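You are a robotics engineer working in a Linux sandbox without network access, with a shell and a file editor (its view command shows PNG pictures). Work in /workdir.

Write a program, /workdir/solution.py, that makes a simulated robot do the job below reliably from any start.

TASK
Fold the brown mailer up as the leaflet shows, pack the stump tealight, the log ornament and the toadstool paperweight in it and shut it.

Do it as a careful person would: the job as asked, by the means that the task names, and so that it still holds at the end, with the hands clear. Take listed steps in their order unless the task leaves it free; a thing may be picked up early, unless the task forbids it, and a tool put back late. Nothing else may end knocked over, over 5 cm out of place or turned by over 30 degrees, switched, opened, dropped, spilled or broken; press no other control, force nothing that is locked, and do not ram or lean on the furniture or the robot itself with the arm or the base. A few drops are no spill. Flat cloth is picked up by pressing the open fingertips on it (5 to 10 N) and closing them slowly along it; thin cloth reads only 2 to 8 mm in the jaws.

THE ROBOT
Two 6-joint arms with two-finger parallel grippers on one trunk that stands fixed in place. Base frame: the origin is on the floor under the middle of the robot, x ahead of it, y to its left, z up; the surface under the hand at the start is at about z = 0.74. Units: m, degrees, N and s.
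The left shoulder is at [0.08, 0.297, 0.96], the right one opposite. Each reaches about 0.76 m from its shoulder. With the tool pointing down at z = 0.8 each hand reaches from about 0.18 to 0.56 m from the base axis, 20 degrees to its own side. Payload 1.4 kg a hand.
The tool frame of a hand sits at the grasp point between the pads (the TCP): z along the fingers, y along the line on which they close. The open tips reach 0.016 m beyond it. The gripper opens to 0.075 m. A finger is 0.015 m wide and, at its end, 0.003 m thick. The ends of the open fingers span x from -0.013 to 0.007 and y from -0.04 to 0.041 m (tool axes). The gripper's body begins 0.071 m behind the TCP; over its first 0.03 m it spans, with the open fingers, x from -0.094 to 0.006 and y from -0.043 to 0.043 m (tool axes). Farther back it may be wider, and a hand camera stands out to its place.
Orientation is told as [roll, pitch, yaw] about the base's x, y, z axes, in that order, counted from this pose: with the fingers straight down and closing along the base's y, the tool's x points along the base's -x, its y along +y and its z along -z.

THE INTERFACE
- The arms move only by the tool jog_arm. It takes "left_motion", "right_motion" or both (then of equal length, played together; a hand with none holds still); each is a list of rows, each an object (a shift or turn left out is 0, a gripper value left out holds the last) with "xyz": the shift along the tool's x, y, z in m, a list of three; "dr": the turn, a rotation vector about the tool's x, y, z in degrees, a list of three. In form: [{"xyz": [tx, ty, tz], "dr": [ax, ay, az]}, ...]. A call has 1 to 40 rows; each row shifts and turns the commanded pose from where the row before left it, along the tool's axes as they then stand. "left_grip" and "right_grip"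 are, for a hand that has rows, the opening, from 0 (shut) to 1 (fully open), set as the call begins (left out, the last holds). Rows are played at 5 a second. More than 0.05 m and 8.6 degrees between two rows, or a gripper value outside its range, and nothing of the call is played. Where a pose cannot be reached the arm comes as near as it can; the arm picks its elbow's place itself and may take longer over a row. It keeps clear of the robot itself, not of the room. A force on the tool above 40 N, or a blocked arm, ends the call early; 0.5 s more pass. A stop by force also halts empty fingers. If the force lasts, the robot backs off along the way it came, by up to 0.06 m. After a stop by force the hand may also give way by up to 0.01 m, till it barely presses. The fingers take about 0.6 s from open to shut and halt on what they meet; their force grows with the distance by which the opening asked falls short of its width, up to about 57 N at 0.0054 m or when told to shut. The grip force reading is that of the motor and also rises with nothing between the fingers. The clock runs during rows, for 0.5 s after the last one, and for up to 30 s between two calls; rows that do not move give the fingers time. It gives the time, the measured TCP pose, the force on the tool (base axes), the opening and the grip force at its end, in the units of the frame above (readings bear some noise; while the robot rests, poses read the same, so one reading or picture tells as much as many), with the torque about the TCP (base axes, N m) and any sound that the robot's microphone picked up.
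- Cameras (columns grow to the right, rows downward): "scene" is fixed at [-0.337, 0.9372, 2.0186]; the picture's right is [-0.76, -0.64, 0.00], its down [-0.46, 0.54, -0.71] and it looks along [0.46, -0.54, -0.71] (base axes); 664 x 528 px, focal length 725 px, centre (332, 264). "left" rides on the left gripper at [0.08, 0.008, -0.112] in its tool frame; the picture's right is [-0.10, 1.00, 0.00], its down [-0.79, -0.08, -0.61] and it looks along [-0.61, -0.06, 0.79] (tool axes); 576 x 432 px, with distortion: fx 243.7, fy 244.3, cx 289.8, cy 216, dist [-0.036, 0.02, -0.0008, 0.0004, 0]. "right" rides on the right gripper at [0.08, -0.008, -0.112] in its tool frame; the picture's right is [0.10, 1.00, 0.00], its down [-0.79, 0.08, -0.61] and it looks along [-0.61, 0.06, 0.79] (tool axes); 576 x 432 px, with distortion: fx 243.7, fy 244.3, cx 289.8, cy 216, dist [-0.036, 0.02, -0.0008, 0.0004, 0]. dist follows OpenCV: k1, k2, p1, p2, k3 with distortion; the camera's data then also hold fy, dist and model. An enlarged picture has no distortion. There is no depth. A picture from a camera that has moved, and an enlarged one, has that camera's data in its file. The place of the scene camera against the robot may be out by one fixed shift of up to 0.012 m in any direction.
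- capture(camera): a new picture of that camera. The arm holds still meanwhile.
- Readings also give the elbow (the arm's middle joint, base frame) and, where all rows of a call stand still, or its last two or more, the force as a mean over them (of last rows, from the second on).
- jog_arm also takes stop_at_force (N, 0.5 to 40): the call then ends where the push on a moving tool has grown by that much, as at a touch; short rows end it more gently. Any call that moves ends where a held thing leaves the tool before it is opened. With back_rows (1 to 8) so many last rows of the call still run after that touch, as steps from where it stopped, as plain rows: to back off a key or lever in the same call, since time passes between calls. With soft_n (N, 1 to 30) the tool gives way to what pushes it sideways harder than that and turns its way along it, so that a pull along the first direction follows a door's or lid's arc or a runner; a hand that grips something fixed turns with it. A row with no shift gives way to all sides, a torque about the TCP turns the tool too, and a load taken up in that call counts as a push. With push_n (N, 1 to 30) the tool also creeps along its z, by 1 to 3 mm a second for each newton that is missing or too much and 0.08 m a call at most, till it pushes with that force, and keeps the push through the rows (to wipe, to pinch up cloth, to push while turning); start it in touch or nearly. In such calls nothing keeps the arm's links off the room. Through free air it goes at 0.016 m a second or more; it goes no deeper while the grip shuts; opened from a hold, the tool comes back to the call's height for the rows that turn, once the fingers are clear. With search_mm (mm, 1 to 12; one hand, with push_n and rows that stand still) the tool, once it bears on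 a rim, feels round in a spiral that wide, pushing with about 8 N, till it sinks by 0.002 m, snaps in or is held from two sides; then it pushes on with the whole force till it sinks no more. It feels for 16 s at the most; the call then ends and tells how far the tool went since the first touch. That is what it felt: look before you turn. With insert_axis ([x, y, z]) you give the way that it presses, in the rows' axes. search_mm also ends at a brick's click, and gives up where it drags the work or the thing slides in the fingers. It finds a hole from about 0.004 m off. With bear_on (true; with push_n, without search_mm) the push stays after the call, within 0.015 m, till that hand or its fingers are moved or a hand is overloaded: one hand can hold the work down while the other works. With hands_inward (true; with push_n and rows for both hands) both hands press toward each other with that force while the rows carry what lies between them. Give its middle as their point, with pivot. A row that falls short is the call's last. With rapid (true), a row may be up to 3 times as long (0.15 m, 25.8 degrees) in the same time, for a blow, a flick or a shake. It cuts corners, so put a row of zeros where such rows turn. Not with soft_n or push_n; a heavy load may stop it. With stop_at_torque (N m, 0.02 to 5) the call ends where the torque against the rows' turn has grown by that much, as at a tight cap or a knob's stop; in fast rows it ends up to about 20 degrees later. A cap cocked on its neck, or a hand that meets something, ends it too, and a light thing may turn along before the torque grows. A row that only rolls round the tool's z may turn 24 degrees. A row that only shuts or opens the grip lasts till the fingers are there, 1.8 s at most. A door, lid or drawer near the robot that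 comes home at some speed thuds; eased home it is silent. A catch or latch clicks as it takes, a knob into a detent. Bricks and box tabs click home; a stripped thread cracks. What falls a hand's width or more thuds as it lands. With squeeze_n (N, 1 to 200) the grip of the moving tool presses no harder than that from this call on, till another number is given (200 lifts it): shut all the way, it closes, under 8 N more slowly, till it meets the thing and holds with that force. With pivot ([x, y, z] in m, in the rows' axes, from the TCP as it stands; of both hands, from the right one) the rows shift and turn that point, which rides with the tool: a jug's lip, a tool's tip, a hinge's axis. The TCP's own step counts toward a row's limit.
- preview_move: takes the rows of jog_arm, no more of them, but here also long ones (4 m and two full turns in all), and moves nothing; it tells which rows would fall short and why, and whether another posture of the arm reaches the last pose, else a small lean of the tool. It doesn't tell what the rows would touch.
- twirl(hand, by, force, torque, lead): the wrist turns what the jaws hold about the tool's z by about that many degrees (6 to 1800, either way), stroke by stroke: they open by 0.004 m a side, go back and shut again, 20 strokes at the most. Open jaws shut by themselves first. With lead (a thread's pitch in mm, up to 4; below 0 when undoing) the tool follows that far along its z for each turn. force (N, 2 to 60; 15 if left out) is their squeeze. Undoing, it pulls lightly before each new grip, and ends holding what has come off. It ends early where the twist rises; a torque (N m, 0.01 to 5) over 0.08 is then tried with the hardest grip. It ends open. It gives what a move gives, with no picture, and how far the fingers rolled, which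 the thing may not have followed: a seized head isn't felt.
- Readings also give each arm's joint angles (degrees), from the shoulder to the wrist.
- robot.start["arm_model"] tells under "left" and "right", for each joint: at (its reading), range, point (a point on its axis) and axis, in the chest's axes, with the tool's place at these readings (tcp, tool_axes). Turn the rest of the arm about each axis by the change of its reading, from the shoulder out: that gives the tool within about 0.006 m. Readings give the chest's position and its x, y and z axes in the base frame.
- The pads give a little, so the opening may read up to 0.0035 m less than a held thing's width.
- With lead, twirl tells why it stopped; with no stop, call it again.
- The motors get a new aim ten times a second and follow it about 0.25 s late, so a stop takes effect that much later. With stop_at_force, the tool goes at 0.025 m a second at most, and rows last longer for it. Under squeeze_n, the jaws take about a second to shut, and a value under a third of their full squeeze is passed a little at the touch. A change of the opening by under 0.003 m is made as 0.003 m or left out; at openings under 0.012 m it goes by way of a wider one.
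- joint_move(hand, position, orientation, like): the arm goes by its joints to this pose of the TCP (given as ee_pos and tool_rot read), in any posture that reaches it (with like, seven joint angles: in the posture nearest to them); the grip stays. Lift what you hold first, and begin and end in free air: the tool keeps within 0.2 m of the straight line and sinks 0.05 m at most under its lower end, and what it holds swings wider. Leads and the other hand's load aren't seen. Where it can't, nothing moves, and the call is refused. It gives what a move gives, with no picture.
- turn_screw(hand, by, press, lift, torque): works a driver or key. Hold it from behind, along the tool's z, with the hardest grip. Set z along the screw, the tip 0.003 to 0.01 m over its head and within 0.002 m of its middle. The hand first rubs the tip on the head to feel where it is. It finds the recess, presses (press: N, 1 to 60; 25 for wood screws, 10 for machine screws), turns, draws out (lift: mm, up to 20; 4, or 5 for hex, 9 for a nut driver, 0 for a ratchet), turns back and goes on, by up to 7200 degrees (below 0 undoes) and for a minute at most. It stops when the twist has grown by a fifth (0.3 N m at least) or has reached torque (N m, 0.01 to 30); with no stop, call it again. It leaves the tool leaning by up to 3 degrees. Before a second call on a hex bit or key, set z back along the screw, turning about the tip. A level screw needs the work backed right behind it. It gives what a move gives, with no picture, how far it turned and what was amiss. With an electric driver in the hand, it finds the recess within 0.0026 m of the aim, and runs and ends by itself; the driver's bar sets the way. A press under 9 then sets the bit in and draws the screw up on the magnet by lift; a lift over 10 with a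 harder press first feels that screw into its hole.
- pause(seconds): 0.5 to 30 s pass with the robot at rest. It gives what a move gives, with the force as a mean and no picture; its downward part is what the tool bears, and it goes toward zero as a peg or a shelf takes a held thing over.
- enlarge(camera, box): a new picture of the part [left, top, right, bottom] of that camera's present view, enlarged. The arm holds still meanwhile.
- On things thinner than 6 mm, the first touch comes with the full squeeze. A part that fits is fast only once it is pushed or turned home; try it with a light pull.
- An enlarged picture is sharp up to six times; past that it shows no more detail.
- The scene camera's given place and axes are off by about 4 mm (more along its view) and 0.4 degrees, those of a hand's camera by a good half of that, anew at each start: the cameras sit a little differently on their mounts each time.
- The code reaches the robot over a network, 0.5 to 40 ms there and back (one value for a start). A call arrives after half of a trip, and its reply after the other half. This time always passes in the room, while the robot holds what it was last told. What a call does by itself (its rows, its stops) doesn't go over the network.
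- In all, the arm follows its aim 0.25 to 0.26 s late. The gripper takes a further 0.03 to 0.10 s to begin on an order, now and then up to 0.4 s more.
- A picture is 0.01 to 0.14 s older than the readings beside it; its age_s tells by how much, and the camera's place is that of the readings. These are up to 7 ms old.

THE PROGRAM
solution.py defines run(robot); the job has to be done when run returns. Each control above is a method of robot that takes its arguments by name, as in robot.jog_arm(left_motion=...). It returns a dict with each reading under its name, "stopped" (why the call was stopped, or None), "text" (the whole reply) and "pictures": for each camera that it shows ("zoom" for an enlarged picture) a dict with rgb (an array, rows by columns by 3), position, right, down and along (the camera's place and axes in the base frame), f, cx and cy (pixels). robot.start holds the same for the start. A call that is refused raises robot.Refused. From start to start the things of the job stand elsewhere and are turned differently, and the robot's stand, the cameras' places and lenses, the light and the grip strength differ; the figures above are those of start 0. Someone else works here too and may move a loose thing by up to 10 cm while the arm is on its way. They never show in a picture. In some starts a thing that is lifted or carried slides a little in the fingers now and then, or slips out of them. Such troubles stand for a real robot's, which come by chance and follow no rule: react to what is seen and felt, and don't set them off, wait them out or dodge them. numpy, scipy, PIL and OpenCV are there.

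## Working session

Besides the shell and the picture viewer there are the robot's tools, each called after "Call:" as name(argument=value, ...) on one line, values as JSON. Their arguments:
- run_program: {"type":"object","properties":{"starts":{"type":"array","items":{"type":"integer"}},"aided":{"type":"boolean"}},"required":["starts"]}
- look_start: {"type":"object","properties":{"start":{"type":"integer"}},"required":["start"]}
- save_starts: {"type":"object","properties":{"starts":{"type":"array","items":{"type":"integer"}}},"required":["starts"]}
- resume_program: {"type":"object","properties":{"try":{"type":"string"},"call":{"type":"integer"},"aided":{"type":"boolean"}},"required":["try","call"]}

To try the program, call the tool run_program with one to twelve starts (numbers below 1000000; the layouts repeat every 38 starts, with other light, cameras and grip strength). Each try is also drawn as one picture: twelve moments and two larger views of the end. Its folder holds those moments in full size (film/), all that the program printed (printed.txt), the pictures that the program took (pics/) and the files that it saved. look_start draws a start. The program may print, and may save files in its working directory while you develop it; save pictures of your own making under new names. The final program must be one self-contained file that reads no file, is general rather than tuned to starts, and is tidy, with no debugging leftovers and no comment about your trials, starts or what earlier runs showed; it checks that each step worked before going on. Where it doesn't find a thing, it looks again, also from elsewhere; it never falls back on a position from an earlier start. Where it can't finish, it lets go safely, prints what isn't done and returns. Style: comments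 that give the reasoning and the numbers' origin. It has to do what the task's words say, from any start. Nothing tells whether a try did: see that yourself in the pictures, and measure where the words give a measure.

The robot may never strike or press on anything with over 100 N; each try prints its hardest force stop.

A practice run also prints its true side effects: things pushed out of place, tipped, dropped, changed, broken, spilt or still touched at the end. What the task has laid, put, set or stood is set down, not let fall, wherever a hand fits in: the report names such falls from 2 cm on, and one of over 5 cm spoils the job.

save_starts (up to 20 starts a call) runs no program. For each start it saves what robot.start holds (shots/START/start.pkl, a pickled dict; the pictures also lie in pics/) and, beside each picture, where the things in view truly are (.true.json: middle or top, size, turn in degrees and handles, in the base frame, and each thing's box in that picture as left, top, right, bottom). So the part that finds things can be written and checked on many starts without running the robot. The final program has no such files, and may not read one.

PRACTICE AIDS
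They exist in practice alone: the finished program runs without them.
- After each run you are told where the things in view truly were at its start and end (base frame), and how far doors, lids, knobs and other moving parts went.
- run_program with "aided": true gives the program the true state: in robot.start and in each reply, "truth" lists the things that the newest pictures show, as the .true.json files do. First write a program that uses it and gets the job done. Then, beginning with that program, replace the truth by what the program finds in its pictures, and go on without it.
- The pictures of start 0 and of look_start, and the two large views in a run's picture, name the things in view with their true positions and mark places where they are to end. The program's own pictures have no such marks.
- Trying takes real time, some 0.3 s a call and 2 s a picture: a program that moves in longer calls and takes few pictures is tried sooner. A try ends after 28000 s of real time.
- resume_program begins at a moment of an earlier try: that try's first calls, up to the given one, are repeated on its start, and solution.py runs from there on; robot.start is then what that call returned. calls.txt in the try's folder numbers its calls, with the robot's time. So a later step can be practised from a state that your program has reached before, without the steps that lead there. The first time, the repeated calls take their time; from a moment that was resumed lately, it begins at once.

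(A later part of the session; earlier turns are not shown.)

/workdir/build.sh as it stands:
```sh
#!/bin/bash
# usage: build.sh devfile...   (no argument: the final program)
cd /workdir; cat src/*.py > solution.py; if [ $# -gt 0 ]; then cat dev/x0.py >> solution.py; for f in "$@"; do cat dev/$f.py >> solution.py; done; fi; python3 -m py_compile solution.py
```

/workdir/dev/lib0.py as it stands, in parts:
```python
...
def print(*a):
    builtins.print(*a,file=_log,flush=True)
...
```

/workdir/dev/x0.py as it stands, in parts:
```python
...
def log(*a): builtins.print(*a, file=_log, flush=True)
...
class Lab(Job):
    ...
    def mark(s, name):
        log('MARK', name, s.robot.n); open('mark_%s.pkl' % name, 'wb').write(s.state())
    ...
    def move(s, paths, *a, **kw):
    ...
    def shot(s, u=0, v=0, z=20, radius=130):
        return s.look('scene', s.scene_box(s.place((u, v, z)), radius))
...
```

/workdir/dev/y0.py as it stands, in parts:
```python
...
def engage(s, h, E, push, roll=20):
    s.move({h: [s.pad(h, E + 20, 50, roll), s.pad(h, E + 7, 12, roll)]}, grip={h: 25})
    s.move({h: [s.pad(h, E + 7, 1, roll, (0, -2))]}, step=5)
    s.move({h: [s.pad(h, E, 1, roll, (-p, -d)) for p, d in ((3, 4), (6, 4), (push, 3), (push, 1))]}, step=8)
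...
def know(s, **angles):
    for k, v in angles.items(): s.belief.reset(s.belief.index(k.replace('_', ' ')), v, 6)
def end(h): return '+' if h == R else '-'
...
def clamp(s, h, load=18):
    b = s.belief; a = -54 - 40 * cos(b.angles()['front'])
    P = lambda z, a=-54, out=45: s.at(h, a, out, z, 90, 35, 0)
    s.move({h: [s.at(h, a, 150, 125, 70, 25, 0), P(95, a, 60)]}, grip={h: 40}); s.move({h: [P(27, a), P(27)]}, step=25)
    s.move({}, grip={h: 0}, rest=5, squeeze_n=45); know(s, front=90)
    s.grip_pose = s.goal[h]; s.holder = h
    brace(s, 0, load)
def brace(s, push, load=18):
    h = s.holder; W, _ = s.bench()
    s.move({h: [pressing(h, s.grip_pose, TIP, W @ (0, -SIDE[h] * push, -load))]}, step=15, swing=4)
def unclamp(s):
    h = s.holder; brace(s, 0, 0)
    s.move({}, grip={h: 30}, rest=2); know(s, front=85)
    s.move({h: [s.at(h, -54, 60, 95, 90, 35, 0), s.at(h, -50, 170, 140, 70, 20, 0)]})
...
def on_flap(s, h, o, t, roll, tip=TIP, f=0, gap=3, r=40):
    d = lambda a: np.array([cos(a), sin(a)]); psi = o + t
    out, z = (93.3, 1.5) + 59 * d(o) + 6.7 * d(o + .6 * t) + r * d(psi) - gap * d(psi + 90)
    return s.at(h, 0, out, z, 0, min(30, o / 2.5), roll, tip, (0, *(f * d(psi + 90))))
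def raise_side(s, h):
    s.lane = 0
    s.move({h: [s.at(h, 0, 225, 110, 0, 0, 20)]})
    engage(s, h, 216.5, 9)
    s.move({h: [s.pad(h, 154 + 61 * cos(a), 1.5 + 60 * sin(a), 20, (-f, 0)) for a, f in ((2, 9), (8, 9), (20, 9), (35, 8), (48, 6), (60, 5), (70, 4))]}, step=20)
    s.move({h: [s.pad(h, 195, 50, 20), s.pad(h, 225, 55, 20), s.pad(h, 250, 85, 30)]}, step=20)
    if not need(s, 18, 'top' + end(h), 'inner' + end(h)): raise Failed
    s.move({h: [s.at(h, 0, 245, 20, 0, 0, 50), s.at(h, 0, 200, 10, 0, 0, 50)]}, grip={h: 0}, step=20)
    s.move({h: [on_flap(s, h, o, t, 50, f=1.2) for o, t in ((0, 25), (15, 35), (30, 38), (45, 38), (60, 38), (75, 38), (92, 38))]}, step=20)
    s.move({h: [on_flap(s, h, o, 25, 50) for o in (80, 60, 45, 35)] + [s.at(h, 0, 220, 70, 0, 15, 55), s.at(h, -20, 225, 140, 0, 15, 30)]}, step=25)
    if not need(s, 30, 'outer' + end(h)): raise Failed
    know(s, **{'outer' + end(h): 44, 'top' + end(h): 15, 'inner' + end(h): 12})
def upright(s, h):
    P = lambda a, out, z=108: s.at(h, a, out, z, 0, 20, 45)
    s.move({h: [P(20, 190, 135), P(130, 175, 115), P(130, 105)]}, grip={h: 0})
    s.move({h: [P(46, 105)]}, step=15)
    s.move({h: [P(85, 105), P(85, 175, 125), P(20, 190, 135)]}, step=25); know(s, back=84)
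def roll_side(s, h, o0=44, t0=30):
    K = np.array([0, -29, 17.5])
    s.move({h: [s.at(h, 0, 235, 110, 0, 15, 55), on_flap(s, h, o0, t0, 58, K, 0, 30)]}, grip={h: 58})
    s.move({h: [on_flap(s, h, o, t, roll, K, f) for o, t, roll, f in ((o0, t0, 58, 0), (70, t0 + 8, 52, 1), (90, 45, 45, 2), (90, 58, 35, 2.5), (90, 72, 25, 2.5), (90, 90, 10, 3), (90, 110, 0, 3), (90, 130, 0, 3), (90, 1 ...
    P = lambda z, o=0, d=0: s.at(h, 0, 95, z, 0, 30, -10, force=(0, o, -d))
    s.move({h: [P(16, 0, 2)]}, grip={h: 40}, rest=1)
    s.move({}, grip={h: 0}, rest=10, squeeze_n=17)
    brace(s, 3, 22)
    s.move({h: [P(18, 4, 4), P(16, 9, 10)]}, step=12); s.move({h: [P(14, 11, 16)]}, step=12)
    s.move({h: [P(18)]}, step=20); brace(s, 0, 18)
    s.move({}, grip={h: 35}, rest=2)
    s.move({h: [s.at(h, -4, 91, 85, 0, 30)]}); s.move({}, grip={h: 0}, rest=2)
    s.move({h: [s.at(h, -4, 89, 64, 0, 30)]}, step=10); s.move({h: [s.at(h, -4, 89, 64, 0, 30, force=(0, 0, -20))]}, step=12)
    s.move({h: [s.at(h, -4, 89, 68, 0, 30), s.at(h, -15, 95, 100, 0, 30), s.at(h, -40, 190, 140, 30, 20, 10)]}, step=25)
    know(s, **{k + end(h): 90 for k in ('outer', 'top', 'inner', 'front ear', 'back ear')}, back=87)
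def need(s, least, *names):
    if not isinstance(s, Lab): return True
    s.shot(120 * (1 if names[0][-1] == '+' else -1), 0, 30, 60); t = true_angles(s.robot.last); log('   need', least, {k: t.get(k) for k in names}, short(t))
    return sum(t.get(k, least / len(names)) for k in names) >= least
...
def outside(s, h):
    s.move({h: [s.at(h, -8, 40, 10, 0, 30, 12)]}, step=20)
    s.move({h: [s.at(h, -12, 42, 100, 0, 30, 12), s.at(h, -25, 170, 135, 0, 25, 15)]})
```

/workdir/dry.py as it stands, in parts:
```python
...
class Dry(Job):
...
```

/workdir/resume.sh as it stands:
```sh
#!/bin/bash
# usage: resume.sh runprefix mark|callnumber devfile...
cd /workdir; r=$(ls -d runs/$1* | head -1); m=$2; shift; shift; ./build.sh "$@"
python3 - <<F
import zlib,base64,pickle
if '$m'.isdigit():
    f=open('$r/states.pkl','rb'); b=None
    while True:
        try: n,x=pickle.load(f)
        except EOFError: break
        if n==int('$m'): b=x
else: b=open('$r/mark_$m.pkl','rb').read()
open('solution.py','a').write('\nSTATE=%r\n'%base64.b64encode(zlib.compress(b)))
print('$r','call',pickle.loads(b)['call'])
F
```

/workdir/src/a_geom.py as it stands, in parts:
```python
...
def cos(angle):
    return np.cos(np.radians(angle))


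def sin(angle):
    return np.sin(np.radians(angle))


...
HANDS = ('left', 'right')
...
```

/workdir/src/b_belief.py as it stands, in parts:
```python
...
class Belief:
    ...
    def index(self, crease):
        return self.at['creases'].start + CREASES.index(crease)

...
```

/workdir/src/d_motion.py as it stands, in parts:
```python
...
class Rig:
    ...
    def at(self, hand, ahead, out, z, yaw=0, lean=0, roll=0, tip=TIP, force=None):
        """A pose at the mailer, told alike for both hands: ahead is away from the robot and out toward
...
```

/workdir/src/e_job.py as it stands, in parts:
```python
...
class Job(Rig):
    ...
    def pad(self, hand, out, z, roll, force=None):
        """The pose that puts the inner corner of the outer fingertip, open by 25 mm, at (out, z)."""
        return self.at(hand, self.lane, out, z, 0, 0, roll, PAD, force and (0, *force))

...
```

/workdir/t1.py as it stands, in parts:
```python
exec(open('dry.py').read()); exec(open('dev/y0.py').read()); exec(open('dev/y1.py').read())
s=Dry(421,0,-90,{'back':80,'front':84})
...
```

View /workdir/runs/043_start22/film.png

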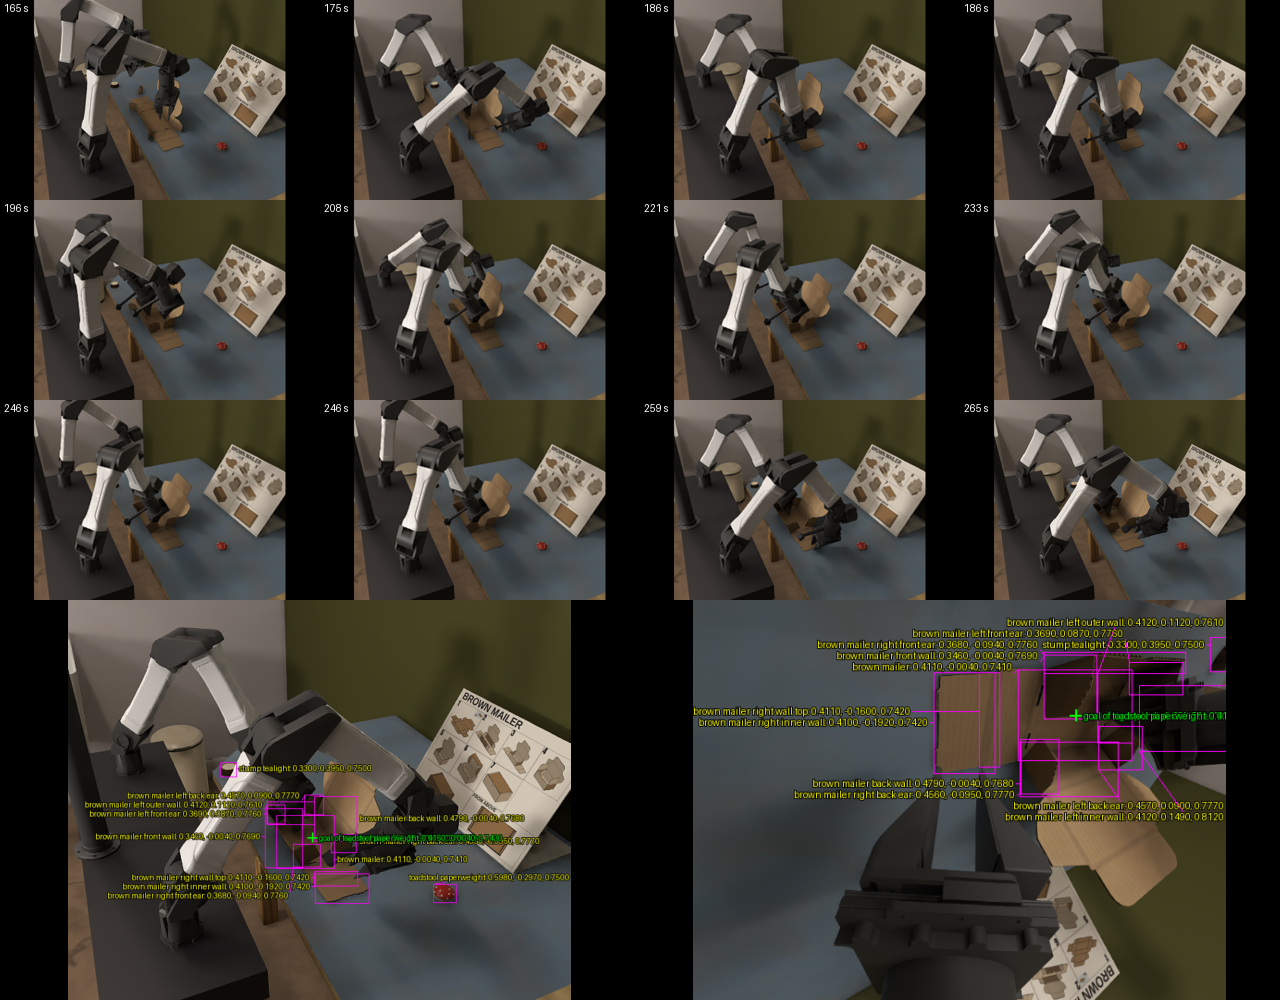

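```bash
cd /workdir && python3 - <<'E'
import re
s=open('dev/y0.py').read()
old=s[s.index("def raise_side(s, h):"):s.index("    s.move({h: [s.at(h, 0, 245, 20, 0, 0, 50)")]
new='''def raise_side(s, h, pushes=(9, 12, 12, 15)):
    s.lane = 0
    for push in pushes:
        s.move({h: [s.at(h, 0, 225, 110, 0, 0, 20)]})
        engage(s, h, 216.5, push)
        s.move({h: [s.pad(h, 154 + 61 * cos(a), 1.5 + 60 * sin(a), 20, (-f * push / 9, 0)) for a, f in ((2, 9), (8, 9), (20, 9), (35, 8), (48, 6), (60, 5), (70, 4))]}, step=20)
        s.move({h: [s.pad(h, 195, 50, 20), s.pad(h, 225, 55, 20), s.pad(h, 250, 85, 30)]}, step=20)
        if need(s, 18, 'top' + end(h), 'inner' + end(h)): break
    else: raise Failed
'''
s=s.replace(old,new)
s=s.replace("    if not need(s, 30, 'outer' + end(h)): raise Failed\n","")
open('dev/y0.py','w').write(s)
E
cat > dev/y1.py <<'E'
def run(robot):
  s = robot if isinstance(robot, Job) else Lab(robot); b = s.belief
  log(b.x[b.at['mailer']])
  try:
    raise_side(s, R, (12, 12, 15, 9)); outside(s, L); s.mark('raised'); know(s, front=72)
    clamp(s, L); upright(s, R); roll_side(s, R); s.mark('side+')
    if not need(s, 80, 'outer+'): raise Failed
    unclamp(s); clamp(s, R); roll_side(s, L); unclamp(s); s.shot(0, 0, 40, 170); s.mark('sides')
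  except Failed: log('FAILED')
E
./resume.sh 043_start22 150 y0 y1
```

```text
runs/043_start22 call 150
```

Call:
resume_program(try="043_start22", call=150, aided=true)

```text
start 22: the program ran to its end; ended at 378 s after 61 calls; force stops 0; side effects: none; picture: runs/044_start22/film.png
truly, at the start (base frame, m): brown mailer middle [0.407, 0.004, 0.741], turned -101.0 degrees; stump tealight middle [0.324, 0.222, 0.75], turned 47.0 degrees; brown mailer inside top [0.411, 0.003, 0.743], turned -101.0 degrees; log ornament middle [0.447, 0.277, 0.75], turned -112.0 degrees; toadstool paperweight middle [0.598, -0.297, 0.75], turned -25.0 degrees; brown mailer left front ear middle [0.348, 0.131, 0.741], turned to -0.0 degrees (shut 90.0, open 0.0); brown mailer right front ear middle [0.304, -0.092, 0.741], turned to -0.0 degrees (shut 90.0, open 0.0); brown mailer front wall middle [0.325, 0.02, 0.741], turned to 0.0 degrees (shut 90.0, open 0.0); brown mailer left outer wall middle [0.43, 0.125, 0.741], turned to -0.0 degrees (shut 90.0, open 0.0); brown mailer left wall top middle [0.437, 0.157, 0.741], turned to 0.0 degrees (shut 90.0, open 0.0); brown mailer left inner wall middle [0.443, 0.189, 0.741], turned to 0.0 degrees (shut 90.0, open 0.0); brown mailer right outer wall middle [0.383, -0.117, 0.741], turned to -0.0 degrees (shut 90.0, open 0.0); brown mailer right wall top middle [0.377, -0.149, 0.741], turned to 0.0 degrees (shut 90.0, open 0.0); brown mailer right inner wall middle [0.371, -0.181, 0.741], turned to 0.0 degrees (shut 90.0, open 0.0); brown mailer left back ear middle [0.509, 0.1, 0.741], turned to 0.0 degrees (shut 90.0, open 0.0); brown mailer right back ear middle [0.466, -0.123, 0.741], turned to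 0.0 degrees (shut 90.0, open 0.0)
truly, at the end (base frame, m): brown mailer middle [0.414, -0.005, 0.741], turned -91.0 degrees; stump tealight middle [0.33, 0.395, 0.75], turned 48.0 degrees; brown mailer inside top [0.418, -0.005, 0.743], turned -91.0 degrees; log ornament middle [0.447, 0.277, 0.75], turned -112.0 degrees; toadstool paperweight middle [0.598, -0.297, 0.75], turned -25.0 degrees; brown mailer right inner wall middle [0.413, -0.118, 0.802], turned to 76.5 degrees (shut 90.0, open 0.0); brown mailer right wall top middle [0.413, -0.143, 0.785], turned to 31.5 degrees (shut 90.0, open 0.0); brown mailer left inner wall middle [0.415, 0.111, 0.803], turned to 70.6 degrees (shut 90.0, open 0.0); brown mailer left wall top middle [0.415, 0.134, 0.783], turned to 33.2 degrees (shut 90.0, open 0.0); brown mailer right front ear middle [0.38, -0.095, 0.772], turned to 88.9 degrees (shut 90.0, open 0.0); brown mailer right lid wing middle [0.485, -0.11, 0.852], turned to 1.3 degrees (shut 90.0, open 0.0); brown mailer right outer wall middle [0.413, -0.12, 0.762], turned to 43.4 degrees (shut 90.0, open 0.0); brown mailer left lid wing middle [0.488, 0.097, 0.852], turned to 0.1 degrees (shut 90.0, open 0.0); brown mailer left outer wall middle [0.415, 0.11, 0.761], turned to 40.8 degrees (shut 90.0, open 0.0); brown mailer left front ear middle [0.382, 0.085, 0.772], turned to 89.1 degrees (shut 90.0, open 0.0); brown mailer right back ear middle [0.449, -0.097, 0.773], turned to 85.9 degrees (shut 90.0, open 0.0)
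truly, parts that move: brown mailer left front ear turns from 90 (shut) to 0 (open) degrees: -0 at the start, -29 to 172 on the way, 89.1 at the end; brown mailer right front ear turns from 90 (shut) to 0 (open) degrees: -0 at the start, -29 to 171.5 on the way, 88.9 at the end; brown mailer front wall turns from 90 (shut) to 0 (open) degrees: 0 at the start, 0 to 91.2 on the way, 84.1 at the end; brown mailer left outer wall turns from 90 (shut) to 0 (open) degrees: -0 at the start, -0 to 90.5 on the way, 40.8 at the end; brown mailer left wall top turns from 90 (shut) to 0 (open) degrees: 0 at the start, 0 to 60.2 on the way, 33.2 at the end; brown mailer left inner wall turns from 90 (shut) to 0 (open) degrees: 0 at the start, 0 to 121.9 on the way, 70.6 at the end; brown mailer right outer wall turns from 90 (shut) to 0 (open) degrees: -0 at the start, -0 to 90.5 on the way, 43.4 at the end; brown mailer right wall top turns from 90 (shut) to 0 (open) degrees: 0 at the start, -0.3 to 59.6 on the way, 31.5 at the end
```

```bash
cd /workdir && W=250 ./L 044 . | sed 's/fe[+-]:89 //g; s/be+:86 //; s/be-:80 //' | grep -vE "clamp|brace" | cut -c1-190
```

```text
== /workdir/runs/044_start22
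264s raise_side:151 R (0,225,110)>(-1,223,107) F(0,1,1) w25 | front:68 outer-:40 back:63 top-:7 inner-:24 (411,-4,-90,0)
266s engage:152 R (0,212,16)>(4,213,18) F(-1,0,0) w25 | front:68 outer-:40 back:63 top-:7 inner-:24 (411,-4,-90,0)
267s engage:153 R (-2,213,0)>(2,214,6) F(-3,-1,-3) w25 | front:68 outer-:40 back:63 top-:7 inner-:24 (411,-4,-90,0)
270s engage:154 R (-4,157,18)>(3,200,7) F(-1,-9,-1) w26 | front:68 outer-:40 back:63 top-:7 inner-:24 (411,-4,-90,0)
272s raise_side:155 R (0,141,69)>(2,150,68) F(1,0,0) w25 | front:68 inner+:24 outer-:40 top+:3 back:63 top-:7 (411,-4,-90,0)
274s raise_side:156 R (0,239,91)>(1,239,89) F(2,1,0) w25 | front:68 outer-:40 back:63 top-:7 inner+:24 inner-:24 top+:3 (411,-4,-90,0)
   need 18 {'top+': 3.4, 'inner+': 24.5} front:68 outer-:40 back:63 top-:7 inner+:24 inner-:24 top+:3 be+:86
276s raise_side:158 R (0,200,10)>(0,202,7) F(-4,-1,1) w0 | inner+:24 top+:3 front:68 outer-:40 back:63 top-:7 inner-:24 (411,-4,-90,0)
279s raise_side:159 R (-3,64,97)>(2,66,101) F(0,-1,-1) w0 | inner+:54 top+:17 front:68 outer-:40 outer+:74 back:63 top-:7 (411,-4,-90,0)
282s raise_side:160 R (-20,225,140)>(-19,226,138) F(-1,0,2) w0 | front:68 outer-:40 back:63 top-:7 inner+:27 inner-:24 top+:6 (411,-4,-90,0)
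284s outside:161 L (-8,40,10)>(-6,40,9) F(2,-2,0) w0 | front:68 outer-:40 back:63 top-:7 inner+:27 inner-:24 top+:6 (411,-4,-90,0)
286s outside:162 L (-25,170,135)>(-23,171,137) F(-2,1,1) w0 | inner-:24 top-:7 inner+:27 outer-:40 top+:6 outer+:33 (411,-4,-90,0)
MARK raised 162
297s upright:167 R (130,105,108)>(133,107,113) F(0,0,-2) w0 | front:89 outer-:40 top-:7 inner-:24 back:66 (413,-4,-90,0)
299s upright:168 R (46,105,108)>(56,107,112) F(-3,-1,0) w0 | wing+:11 front:91 outer-:38 inner+:27 be-:87 top+:6 top-:7 outer+:32 inner-:24 (413,-4,-91,2)
301s upright:169 R (20,190,135)>(23,189,134) F(-5,-1,1) w0 | front:89 outer-:38 inner+:27 top-:7 inner-:24 top+:6 back:84 (413,-4,-91,0)
302s roll_side:170 R (0,194,54)>(3,195,56) F(-1,-1,0) w58 | inner+:27 front:89 top+:6 outer-:38 outer+:32 top-:7 inner-:24 back:84 (413,-4,-91,0)
307s roll_side:171 R (-9,109,20)>(2,95,30) F(0,2,-1) w58 | outer+:89 inner+:129 top+:18 be+:89 front:89 outer-:38 top-:7 (413,-4,-91,0)
308s roll_side:172 R (-6,98,10)>(0,85,15) F(2,-1,0) w40 | outer+:90 inner+:136 fe+:90 top+:15 be+:90 front:89 outer-:38 top-:7 back:85 (413,-4,-91,0)
312s roll_side:173 | outer+:90 inner+:133 fe+:90 top+:29 be+:90 front:90 outer-:38 top-:7 back:85 (413,-5,-91,1)
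315s roll_side:175 R (-46,163,-16)>(-2,101,7) F(0,3,-7) w14 | outer+:90 inner+:122 fe+:90 top+:58 be+:90 front:90 outer-:38 top-:7 back:85 (412,-5,-91,1)
316s roll_side:176 R (-70,183,-30)>(-4,103,5) F(0,7,-13) w14 | outer+:90 inner+:120 fe+:90 top+:59 be+:90 front:90 outer-:38 top-:7 back:85 (412,-5,-91,0)
318s roll_side:177 R (0,95,18)>(0,94,9) F(0,-3,0) w14 | outer+:90 inner+:120 fe+:90 top+:60 be+:90 front:90 outer-:38 top-:7 back:85 (412,-5,-91,1)
320s roll_side:179 | outer+:90 inner+:118 fe+:90 top+:47 be+:89 front:90 outer-:38 top-:7 back:85 (412,-5,-91,0)
321s roll_side:180 R (-4,91,85)>(-1,90,85) F(-1,1,2) w35 | inner+:77 front:90 top+:32 outer+:52 outer-:38 top-:7 (413,-5,-91,0)
324s roll_side:181 | inner+:77 front:90 top+:32 outer+:52 outer-:38 top-:7 (413,-5,-91,0)
325s roll_side:182 R (-4,89,64)>(0,89,69) F(0,-1,0) w0 | inner+:84 front:90 top+:33 outer+:50 outer-:38 top-:7 (413,-5,-91,0)
327s roll_side:183 R (-71,127,6)>(-7,88,62) F(2,1,-21) w0 | inner+:86 front:90 top+:33 outer+:53 be+:95 outer-:38 top-:7 (413,-5,-91,0)
330s roll_side:184 R (-40,190,140)>(-41,190,139) F(1,1,0) w0 | front:90 outer-:38 top-:7 inner-:24 back:83 top+:32 inner+:77 (413,-6,-91,0)
MARK side+ 184
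   need 80 {'outer+': None} front:90 outer-:38 top-:7 inner-:24 back:83 top+:32 inner+:77 fe+:89
346s roll_side:193 L (0,194,54)>(2,195,57) F(0,-1,-2) w58 | front:90 inner-:23 top-:7 inner+:78 outer+:44 top+:32 outer-:38 back:81 (413,-6,-90,0)
351s roll_side:194 L (-9,109,20)>(0,98,31) F(0,1,-1) w58 | outer-:89 top-:43 inner-:108 be-:89 front:90 inner+:78 outer+:44 top+:32 (414,-6,-90,0)
352s roll_side:195 L (-6,97,10)>(0,90,15) F(0,1,-1) w40 | outer-:90 inner-:121 fe-:90 top-:39 be-:90 front:90 inner+:77 outer+:44 top+:32 (414,-6,-90,0)
356s roll_side:196 | outer-:90 inner-:122 fe-:90 top-:57 be-:90 front:90 inner+:77 outer+:44 top+:32 (414,-6,-90,0)
359s roll_side:198 L (-47,163,-16)>(0,100,13) F(1,5,-9) w14 | outer-:90 inner-:120 fe-:90 top-:59 be-:90 front:90 inner+:76 outer+:44 top+:32 (414,-5,-90,0)
360s roll_side:199 L (-70,182,-30)>(-2,103,11) F(0,8,-13) w14 | outer-:90 inner-:119 fe-:90 top-:60 be-:90 front:90 inner+:76 outer+:44 top+:32 (414,-5,-90,0)
362s roll_side:200 L (0,95,18)>(1,93,11) F(3,-3,3) w14 | outer-:90 inner-:119 fe-:90 top-:60 be-:90 front:90 inner+:76 outer+:44 top+:32 (414,-5,-91,0)
364s roll_side:202 | outer-:90 fe-:90 inner-:116 top-:53 be-:90 front:90 inner+:76 outer+:44 top+:32 (414,-5,-91,0)
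365s roll_side:203 L (-4,91,85)>(-1,91,82) F(0,-1,0) w35 | inner-:71 front:90 top-:33 outer-:52 inner+:76 outer+:43 (414,-5,-91,0)
368s roll_side:204 | inner-:73 front:90 top-:34 outer-:41 inner+:76 outer+:43 (414,-5,-91,0)
369s roll_side:205 L (-4,89,64)>(-1,88,70) F(0,0,-2) w0 | inner-:85 front:90 top-:36 outer-:38 inner+:76 outer+:43 (414,-5,-91,0)
371s roll_side:206 L (-72,126,5)>(-2,92,67) F(1,0,-21) w0 | inner-:85 front:90 top-:36 be-:84 outer-:40 inner+:76 outer+:43 (414,-5,-91,0)
374s roll_side:207 L (-40,190,140)>(-40,192,137) F(-1,0,1) w0 | front:90 inner+:76 outer+:43 top+:32 back:80 inner-:71 top-:33 (414,-5,-91,0)
MARK sides 211
```

View /workdir/runs/044_start22/film.png

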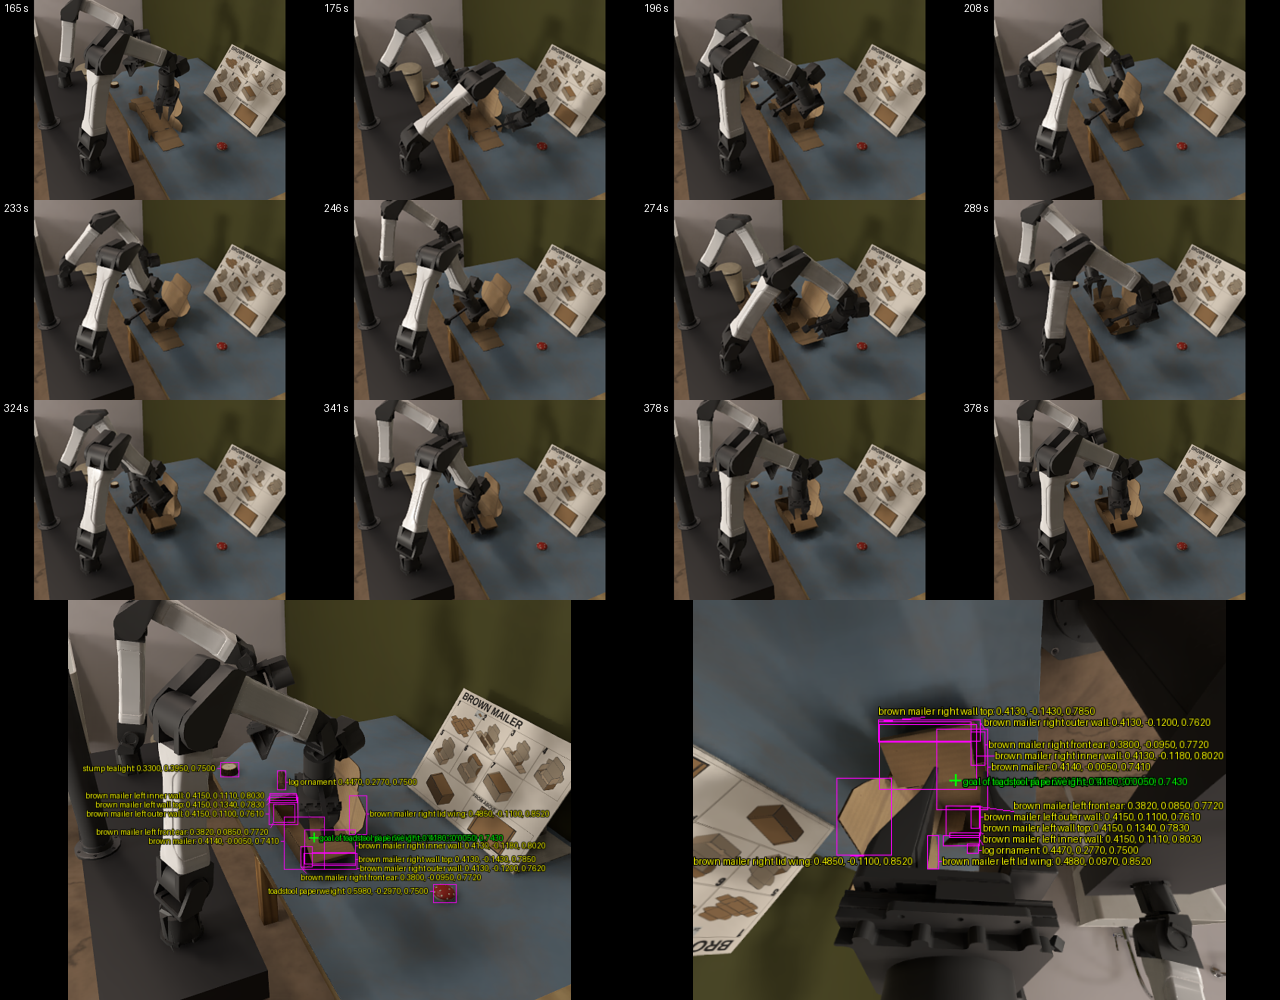

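```bash
cd /workdir && for r in 036 037 038 039 040; do W=260 ./L $r . | grep -vE "clamp|engage|ear:|raise" | sed 's/fe-:-[0-9]* //; s/be-:-[0-9]* //' | tail -16| cut -c1-170; done; tail -22 runs/039_start22/solution.py | cut -c1-260 | grep -v STATE; tail -14 runs/040_start22/solution.py | cut -c1-260 | grep -v STATE
```

```text
241s roll_side:147 R (-9,108,19)>(4,94,32) F(1,1,-2) w58 | top+:92 outer+:90 inner+:52 fe+:90 be+:90 front:90 back:84 (413,-4,-91,0)
MARK tent+ 147
242s run:148 R (-6,98,16)>(6,87,26) F(0,1,-1) w40 | inner+:60 outer+:89 top+:93 fe+:89 be+:90 front:90 back:85 (413,-4,-91,0)
      grasp 0.8 39.9 {'inner+': 60.2, 'outer+': 88.7, 'top+': 93.2, 'front ear+': 89.4, 'back ear+': 89.6, 'front': 89.7, 'wing+': 1.5, 'back': 84.6}
246s run:149 | inner+:100 outer+:91 top+:71 fe+:93 be+:92 front:90 back:85 (413,-4,-90,0)
      grasp 15.2 17.5 {'inner+': 100.2, 'outer+': 90.6, 'top+': 71.4, 'front ear+': 93.2, 'back ear+': 92.2, 'front': 89.6, 'wing+': 1.5, 'back': 84.7}
247s run:152 R (-15,101,5)>(6,92,27) F(0,-3,-5) w12 | inner+:111 outer+:90 top+:69 fe+:90 be+:90 front:90 back:85 (413,-4,-90,0)
      grasp 20.7 12.3 {'inner+': 110.6, 'outer+': 90.4, 'top+': 69.4, 'front ear+': 90.0, 'back ear+': 90.0, 'front': 89.6, 'wing+': 1.5, 'back': 84.8}
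248s run:153 R (-30,108,-9)>(5,92,25) F(0,-2,-13) w12 | inner+:110 outer+:90 top+:70 fe+:90 be+:90 front:90 back:85 (413,-4,-90,0)
      grasp 20.0 12.3 {'inner+': 110.5, 'outer+': 90.4, 'top+': 69.5, 'front ear+': 90.0, 'back ear+': 90.0, 'front': 89.6, 'wing+': 1.5, 'back': 84.8}
250s run:154 R (0,95,20)>(6,92,27) F(2,-3,-2) w12 | inner+:110 outer+:90 top+:70 fe+:90 be+:90 front:90 back:85 (413,-4,-90,0)
      grasp 19.4 12.3 {'inner+': 110.4, 'outer+': 90.4, 'top+': 69.6, 'front ear+': 90.0, 'back ear+': 90.0, 'front': 89.6, 'wing+': 1.5, 'back': 84.8}
252s run:155 | inner+:109 outer+:90 top+:69 fe+:90 be+:90 front:90 back:85 (413,-4,-90,0)
      grasp 0.0 40.300000000000004 {'inner+': 109.2, 'outer+': 89.9, 'top+': 69.4, 'front ear+': 89.5, 'back ear+': 89.5, 'front': 89.6, 'wing+': 1.5, 'back': 84.7}
253s run:156 R (-30,200,120)>(-28,198,121) F(2,0,1) w40 | front:90 back:85 top+:69 fe+:90 inner+:109 (413,-4,-90,0)
      grasp 0.0 40.300000000000004 {'front': 89.6, 'back': 84.7, 'top+': 69.4, 'wing+': 1.5, 'front ear+': 89.5, 'inner+': 109.1}
250s run:153 R (0,93,85)>(2,93,84) F(1,-2,1) w40 | top+:70 front:90 inner+:109 outer+:90 fe+:90 be+:90 back:85 (413,-4,-90,0)
252s run:154 R (0,88,75)>(4,89,78) F(1,-1,0) w22 | top+:70 front:90 inner+:109 outer+:90 fe+:90 be+:90 back:85 (413,-4,-90,0)
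253s run:156 R (0,88,64)>(3,87,69) F(-2,1,0) w0 | top+:70 inner+:109 outer+:90 front:90 fe+:90 be+:90 back:85 (413,-4,-90,0)
      grasp 27.5 0.0 {'top+': 69.5, 'inner+': 109.0, 'outer+': 89.8, 'front': 89.6, 'front ear+': 89.5, 'back ear+': 89.5, 'wing+': 1.5, 'back': 84.8}
254s run:157 R (-13,95,49)>(2,89,66) F(2,-1,-5) w0 | top+:70 inner+:109 outer+:90 front:90 fe+:90 be+:90 back:85 (413,-4,-90,0)
      grasp 27.6 0.0 {'top+': 69.6, 'inner+': 108.8, 'outer+': 89.8, 'front': 89.6, 'front ear+': 89.5, 'back ear+': 89.5, 'wing+': 1.5, 'back': 84.8}
255s run:158 R (-25,102,36)>(2,89,65) F(1,-1,-10) w0 | top+:70 inner+:109 outer+:90 front:90 fe+:90 be+:90 back:85 (413,-4,-90,0)
      grasp 28.1 0.0 {'top+': 69.8, 'inner+': 108.6, 'outer+': 89.8, 'front': 89.5, 'front ear+': 89.5, 'back ear+': 89.5, 'wing+': 1.5, 'back': 84.8}
257s run:159 R (-39,110,23)>(1,89,64) F(0,0,-16) w0 | top+:70 inner+:108 outer+:90 front:90 fe+:90 be+:90 back:85 (413,-4,-90,0)
      grasp 27.9 0.0 {'top+': 69.9, 'inner+': 108.4, 'outer+': 89.8, 'front': 89.5, 'front ear+': 89.5, 'back ear+': 89.5, 'wing+': 1.5, 'back': 84.8}
258s run:160 R (-53,118,11)>(1,89,64) F(0,-1,-22) w0 | top+:70 inner+:108 outer+:90 front:90 fe+:90 be+:90 back:85 (413,-4,-90,0)
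      grasp 27.5 0.0 {'top+': 70.1, 'inner+': 108.2, 'outer+': 89.8, 'front': 89.5, 'front ear+': 89.5, 'back ear+': 89.5, 'wing+': 1.4, 'back': 84.7}
260s run:161 R (-30,200,120)>(-26,200,125) F(-2,1,-1) w0 | front:90 back:85 top+:70 fe+:90 inner+:109 (413,-4,-90,0)
      grasp 27.7 0.0 {'front': 89.6, 'back': 84.7, 'top+': 69.7, 'wing+': 1.4, 'front ear+': 89.5, 'inner+': 108.6}
MARK side+ 162
dict_keys(['stopped', 'text', 'time', 'left_ee_pos', 'left_tool_rot', 'left_contact_force', 'left_moment', 'left_width', 'left_grasp_force', 'left_joint angles', 'left_el
247s run:150 R (-12,100,8)>(5,88,29) F(1,1,-8) w25 | inner+:71 outer+:90 top+:90 fe+:92 be+:91 front:90 back:85 (413,-4,-91,0)
      grasp 8.9 24.8 {'inner+': 71.3, 'outer+': 90.5, 'top+': 90.1, 'front ear+': 92.1, 'back ear+': 91.0, 'front': 89.6, 'wing+': 1.5, 'back': 85.0}
248s run:151 | inner+:71 outer+:90 top+:90 fe+:92 be+:91 front:90 back:85 (413,-4,-91,0)
      grasp 8.5 24.8 {'inner+': 71.4, 'outer+': 90.5, 'top+': 90.0, 'front ear+': 92.1, 'back ear+': 91.0, 'front': 89.6, 'wing+': 1.5, 'back': 85.0}
249s run:152 R (-24,106,-7)>(5,88,28) F(3,-1,-15) w25 | inner+:72 outer+:90 top+:90 fe+:92 be+:91 front:90 back:85 (413,-4,-91,0)
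      grasp 9.1 24.8 {'inner+': 71.6, 'outer+': 90.5, 'top+': 89.8, 'front ear+': 92.1, 'back ear+': 91.0, 'front': 89.6, 'wing+': 1.5, 'back': 85.0}
251s run:153 R (-36,111,-22)>(6,88,23) F(3,-1,-17) w26 | inner+:75 outer+:90 top+:87 fe+:95 be+:92 front:90 back:85 (413,-4,-90,0)
      grasp 8.9 25.5 {'inner+': 75.1, 'outer+': 90.5, 'top+': 87.3, 'front ear+': 94.6, 'back ear+': 92.1, 'front': 89.5, 'wing+': 1.5, 'back': 84.9}
253s run:155 R (0,95,14)>(7,87,25) F(2,-2,-5) w26 | inner+:76 outer+:90 top+:87 fe+:95 be+:92 front:90 back:85 (413,-4,-90,0)
      grasp 8.2 25.5 {'inner+': 76.0, 'outer+': 90.5, 'top+': 86.7, 'front ear+': 94.6, 'back ear+': 92.1, 'front': 89.6, 'wing+': 1.5, 'back': 84.9}
255s run:156 | inner+:70 outer+:88 top+:85 fe+:89 be+:89 front:90 back:85 (413,-4,-90,0)
      grasp 0.6 40.300000000000004 {'inner+': 69.5, 'outer+': 88.3, 'top+': 85.2, 'front ear+': 89.4, 'back ear+': 89.2, 'front': 89.6, 'wing+': 1.5, 'back': 84.8}
257s run:157 R (-30,200,120)>(-28,200,120) F(-1,1,0) w40 | front:90 top+:52 inner+:43 back:84 fe+:89 outer+:51 (413,-4,-90,0)
      grasp 0.1 40.300000000000004 {'front': 89.6, 'top+': 52.0, 'inner+': 43.0, 'back': 83.7, 'wing+': 1.5, 'front ear+': 88.7, 'outer+': 51.3}
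MARK side+ 158
dict_keys(['stopped', 'text', 'time', 'left_ee_pos', 'left_tool_rot', 'left_contact_force', 'left_moment', 'left_width', 'left_grasp_force', 'left_joint angles', 'left_el
      grasp 0.1 40.300000000000004 {'outer+': 89.8, 'inner+': 108.9, 'front ear+': 89.5, 'top+': 69.5, 'back ear+': 89.5, 'front': 89.6, 'wing+': 1.5, 'back': 84.4}
250s run:153 R (-7,130,15)>(2,107,20) F(0,5,0) w41 | outer+:90 inner+:109 fe+:90 top+:69 be+:90 front:90 back:84 (413,-4,-90,0)
      grasp 1.7 40.599999999999994 {'outer+': 89.9, 'inner+': 108.9, 'front ear+': 89.5, 'top+': 69.4, 'back ear+': 89.5, 'front': 89.6, 'wing+': 1.5, 'back': 84.4}
252s run:154 R (-18,151,7)>(2,109,19) F(1,6,-2) w41 | outer+:90 inner+:109 fe+:90 top+:69 be+:90 front:90 back:84 (413,-4,-90,0)
      grasp 2.3 40.599999999999994 {'outer+': 89.9, 'inner+': 109.0, 'front ear+': 89.5, 'top+': 69.4, 'back ear+': 89.5, 'front': 89.6, 'wing+': 1.5, 'back': 84.4}
253s run:155 R (-31,172,0)>(1,111,17) F(2,7,-5) w41 | outer+:90 inner+:109 fe+:90 top+:69 be+:90 front:90 back:84 (413,-4,-90,0)
      grasp 3.2 40.9 {'outer+': 89.9, 'inner+': 109.2, 'front ear+': 89.5, 'top+': 69.4, 'back ear+': 89.5, 'front': 89.5, 'wing+': 1.5, 'back': 84.4}
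254s run:156 R (-44,193,-6)>(-2,121,9) F(3,8,-5) w41 | outer+:90 inner+:101 fe+:90 top+:79 be+:90 front:89 back:84 (412,-11,-92,0)
      grasp 3.8 40.9 {'outer+': 89.7, 'inner+': 101.1, 'front ear+': 89.5, 'top+': 79.2, 'back ear+': 89.5, 'front': 89.0, 'wing+': 1.5, 'back': 84.4}
255s run:157 R (-60,215,-11)>(-3,122,9) F(1,11,-10) w41 | outer+:90 inner+:101 fe+:90 top+:79 be+:90 front:89 back:84 (412,-11,-92,0)
      grasp 5.0 40.9 {'outer+': 89.7, 'inner+': 101.0, 'front ear+': 89.5, 'top+': 79.3, 'back ear+': 89.5, 'front': 88.9, 'wing+': 1.4, 'back': 84.4}
259s run:158 R (0,105,19)>(2,107,18) F(0,0,0) w40 | outer+:90 inner+:101 fe+:90 top+:78 be+:89 front:89 back:84 (411,-12,-92,0)
      grasp 0.1 40.300000000000004 {'outer+': 89.6, 'inner+': 100.9, 'front ear+': 89.5, 'top+': 78.3, 'back ear+': 89.4, 'front': 89.1, 'wing+': 1.4, 'back': 84.3}
261s run:160 R (-30,200,120)>(-26,200,122) F(-3,1,-1) w40 | front:89 back:84 top+:78 fe+:90 outer+:90 (411,-12,-92,0)
      grasp 0.0 40.300000000000004 {'front': 89.0, 'back': 84.3, 'wing+': 1.4, 'top+': 78.3, 'front ear+': 89.5, 'outer+': 89.6}
MARK side+ 161
left_moment: [0.14, -0.1, -0.18]
left_width: 0.0021
left_grasp_force: 58.9
left_joint angles: [32.4, 33.8, 0.0, 113.7, 18.1, 64.1, -53.9]
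left_elbow: [0.201, 0.211, 1.179]
right_ee_pos: [0.3783, -0.2099, 0.8745]
right_tool_rot: [22.0, -18.5, -8.6]
right_contact_force: [-1.5, -0.6, 0.5]
right_moment: [-0.02, -0.01, -0.05]
right_width: 0.0
right_grasp_force: 27.0
right_joint angles: [5.6, 7.0, 0.0, 125.1, 24.7, 73.1, 14.1]
right_elbow: [0.1121, -0.295, 1.222]
right joints allow a turn about the tool's z of: [110.0, -140.0]
chest position: [-0.0003, 0.0, 0.96]
chest axes: [[1.0, 0.0, 0.0002], [0.0, 1.0, 0.0], [-0.0002, 0.0, 1.0]]
        return s.at(h, 0, out, z, 0, lean, roll, K, (0, *(f * d(psi + 90))))
    s.move({h: [K_at(o0, t0, 58, 0, 30, 15)]}, grip={h: 58}, rest=2)
    for o, t, roll, f in ((o0, t0, 58, 0), (70, t0 + 8, 52, 1), (92, 40, 45, 2), (92, 55, 35, 2.5), (92, 70, 25, 2.5), (92, 90, 10, 3), (92, 110, 0, 3), (92, 130, 0, 3), (92, 145, 0, 3)):
        s.move({h: [K_at(o, t, roll, f, lean=min(30, o / 2.5))]}, step=12)
    s.mark('tent' + end(h))
def run(robot):
    s = robot if isinstance(robot, Job) else Lab(robot); b = s.belief; h = R
    def tell():
        if s is not robot: log('      grasp', s.reply['right_grasp_force'], s.opening(R), {k: round(v, 1) for k, v in true_angles(s.reply).items() if k.endswith('+') or k in ('front', 'back')})
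    P = lambda z, f=0, roll=-10, out=95: s.at(h, 0, out, z, 0, 30, roll, force=(0, 0, -f))
    s.move({h: [P(18, 2)]}, grip={h: 40}, rest=2); tell()
    s.move({}, grip={h: 0}, rest=10, squeeze_n=20); tell()
    s.move({h: [P(20, 0, -10, 98)]}, step=5); tell()
    s.move({}, grip={h: 40}, rest=3); tell()
    K = np.array([0, -20, 17.5])
    Q = lambda z, o, d: s.at(h, 0, 85, z, 0, 30, -10, K, (0, o, -d))
    for z, o, d in ((16, 0, 0), (16, 4, 0), (15, 7, 2), (14, 10, 4), (12, 13, 6), (10, 16, 9), (16, 0, 0)):
        s.move({h: [Q(z, o, d)]}, step=8); tell()
    s.look(L, [200, 150, 420, 315])
    s.move({h: [s.at(h, 0, 93, 20, 0, 30), s.at(h, 0, 93, 85, 0, 20), s.at(h, -30, 200, 120, 0, 20, 20)]}); tell(); s.look(L, [200, 150, 420, 315]); s.mark('side+')

    for o, t, roll, f in ((o0, t0, 58, 0), (70, t0 + 8, 52, 1), (92, 40, 45, 2), (92, 55, 35, 2.5), (92, 70, 25, 2.5), (92, 90, 10, 3), (92, 110, 0, 3), (92, 130, 0, 3), (92, 145, 0, 3)):
        s.move({h: [K_at(o, t, roll, f, lean=min(30, o / 2.5))]}, step=12)
    s.mark('tent' + end(h))
def run(robot):
    s = robot if isinstance(robot, Job) else Lab(robot); b = s.belief; h = R
    def tell():
        if s is not robot: log('      grasp', s.reply['right_grasp_force'], s.opening(R), {k: round(v, 1) for k, v in true_angles(s.reply).items() if k.endswith('+') or k in ('front', 'back')})
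    s.move({h: [s.at(h, -3, 97, 85, 0, 20)]}, grip={h: 0}, rest=2)
    for f in (0, 5, 10, 15, 22):
        s.move({h: [s.at(h, -3, 96, 64, 0, 20, force=(0, 0, -f))]}, step=8); tell()
    s.move({h: [s.at(h, 0, 96, 70, 0, 20), s.at(h, 0, 95, 100, 0, 20), s.at(h, -30, 200, 120, 0, 20, 20)]}); tell(); s.look(L, [260, 170, 400, 275]); s.mark('side+')
    log(s.reply['text'])
```

```bash
cd /workdir
python3 - <<'E'
s=open('dev/y0.py').read()
old=s[s.index("def roll_side("):s.index("def need(")]
new='''def crease_top(s, h, o0=40, t0=30):
    s.move({h: [s.at(h, 0, 225, 115, 0, 15, 50), on_flap(s, h, o0, t0, 55, gap=25, r=22), on_flap(s, h, o0, t0, 55, gap=6, r=18)]}, grip={h: 0})
    s.move({h: [on_flap(s, h, o, t, 55, f=f, r=18) for o, t, f in ((55, t0 + 3, 1), (72, t0 + 6, 2), (90, t0 + 12, 3))]}, step=15)
    P = lambda out, z, i, d: s.at(h, 0, out, z, 0, 30, 55, force=(0, -i, -d))
    for k in ((77, 76, 4, 4), (73, 68, 5, 9), (70, 60, 4, 15), (70, 57, 3, 22)): s.move({h: [P(*k)]}, step=15)
    s.move({h: [P(72, 68, 0, 0), P(100, 85, 0, 0), P(160, 85, 0, 0), s.at(h, 0, 215, 100, 0, 15, 55)]}, step=25)
def roll_side(s, h, o0=44, t0=70):
    K = np.array([0, -29, 17.5])
    s.move({h: [s.at(h, 0, 225, 110, 0, 15, 55), on_flap(s, h, o0, t0, 50, K, 0, 30)]}, grip={h: 58})
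    s.move({h: [on_flap(s, h, o, t, roll, K, f) for o, t, roll, f in ((o0, t0, 50, 0), (70, t0 + 5, 42, 1), (90, t0 + 12, 28, 2), (90, 100, 10, 3), (90, 115, 0, 3), (90, 130, 0, 3), (90, 145, 0, 3))]}, step=12)
    P = lambda z, o=0, d=0: s.at(h, 0, 95, z, 0, 30, -10, force=(0, o, -d))
    s.move({h: [P(18, 0, 2)]}, grip={h: 40}, rest=1)
    s.move({}, grip={h: 0}, rest=10, squeeze_n=20)
    brace(s, 4, 24)
    s.move({h: [P(16, 8, 3)]}, step=12)
    K = np.array([0, -13, 17.5]); Q = lambda z, o=0, d=0: s.at(h, 0, 85, z, 0, 30, -10, K, (0, o, -d))
    s.move({h: [Q(15, 8, 4)]}, grip={h: 26}, step=3, rest=2)
    for k in ((14, 10, 7), (13, 11, 10), (12, 11, 13)): s.move({h: [Q(*k)]}, step=10)
    s.move({h: [Q(14)]}, step=20); brace(s, 0, 18)
    s.move({h: [s.at(h, 0, 90, 18, 0, 30)]}, grip={h: 35})
    s.move({h: [s.at(h, -4, 91, 85, 0, 30)]}); s.move({}, grip={h: 0}, rest=2)
    s.move({h: [s.at(h, -4, 89, 64, 0, 30)]}, step=10); s.move({h: [s.at(h, -4, 89, 64, 0, 30, force=(0, 0, -20))]}, step=12)
    s.move({h: [s.at(h, -4, 89, 68, 0, 30), s.at(h, -15, 95, 100, 0, 30), s.at(h, -40, 190, 140, 30, 20, 10)]}, step=25)
    know(s, **{k + end(h): 90 for k in ('outer', 'top', 'inner', 'front ear', 'back ear')}, back=87)
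'''
s=s.replace(old,new)
open('dev/y0.py','w').write(s)
E
cat > dev/y1.py <<'E'
def run(robot):
  s = robot if isinstance(robot, Job) else Lab(robot); b = s.belief
  know(s, front=72)
  try:
    clamp(s, L); upright(s, R); crease_top(s, R); s.mark('top+'); roll_side(s, R); s.mark('side+')
    if not need(s, 80, 'inner+'): raise Failed
    unclamp(s); clamp(s, R); crease_top(s, L); roll_side(s, L); unclamp(s); s.shot(0, 0, 40, 170); s.mark('sides')
  except Failed: log('FAILED')
E
cat > t1.py <<'E'
exec(open('dry.py').read()); exec(open('dev/y0.py').read()); exec(open('dev/y1.py').read())
s=Dry(421,0,-90,{'back':80,'front':84,**{k+e:v for e in '+-' for k,v in (('outer',40),('top',7),('inner',24),('front ear',88),('back ear',86))}})
for h in HANDS: s.goal[h]=s.at(h,-25,170,135,0,25,15)
s.skip=('inner','top','front ear','back ear')
run(s); print(s.t)
E
python3 t1.py && ./resume.sh 044_start22 raised y0 y1
```

```text
roll_side:136 arms 43 (4 root+/root+)
roll_side:136 arms 43 (4 root-/root-)
99.1000000000002
runs/044_start22 call 162
```

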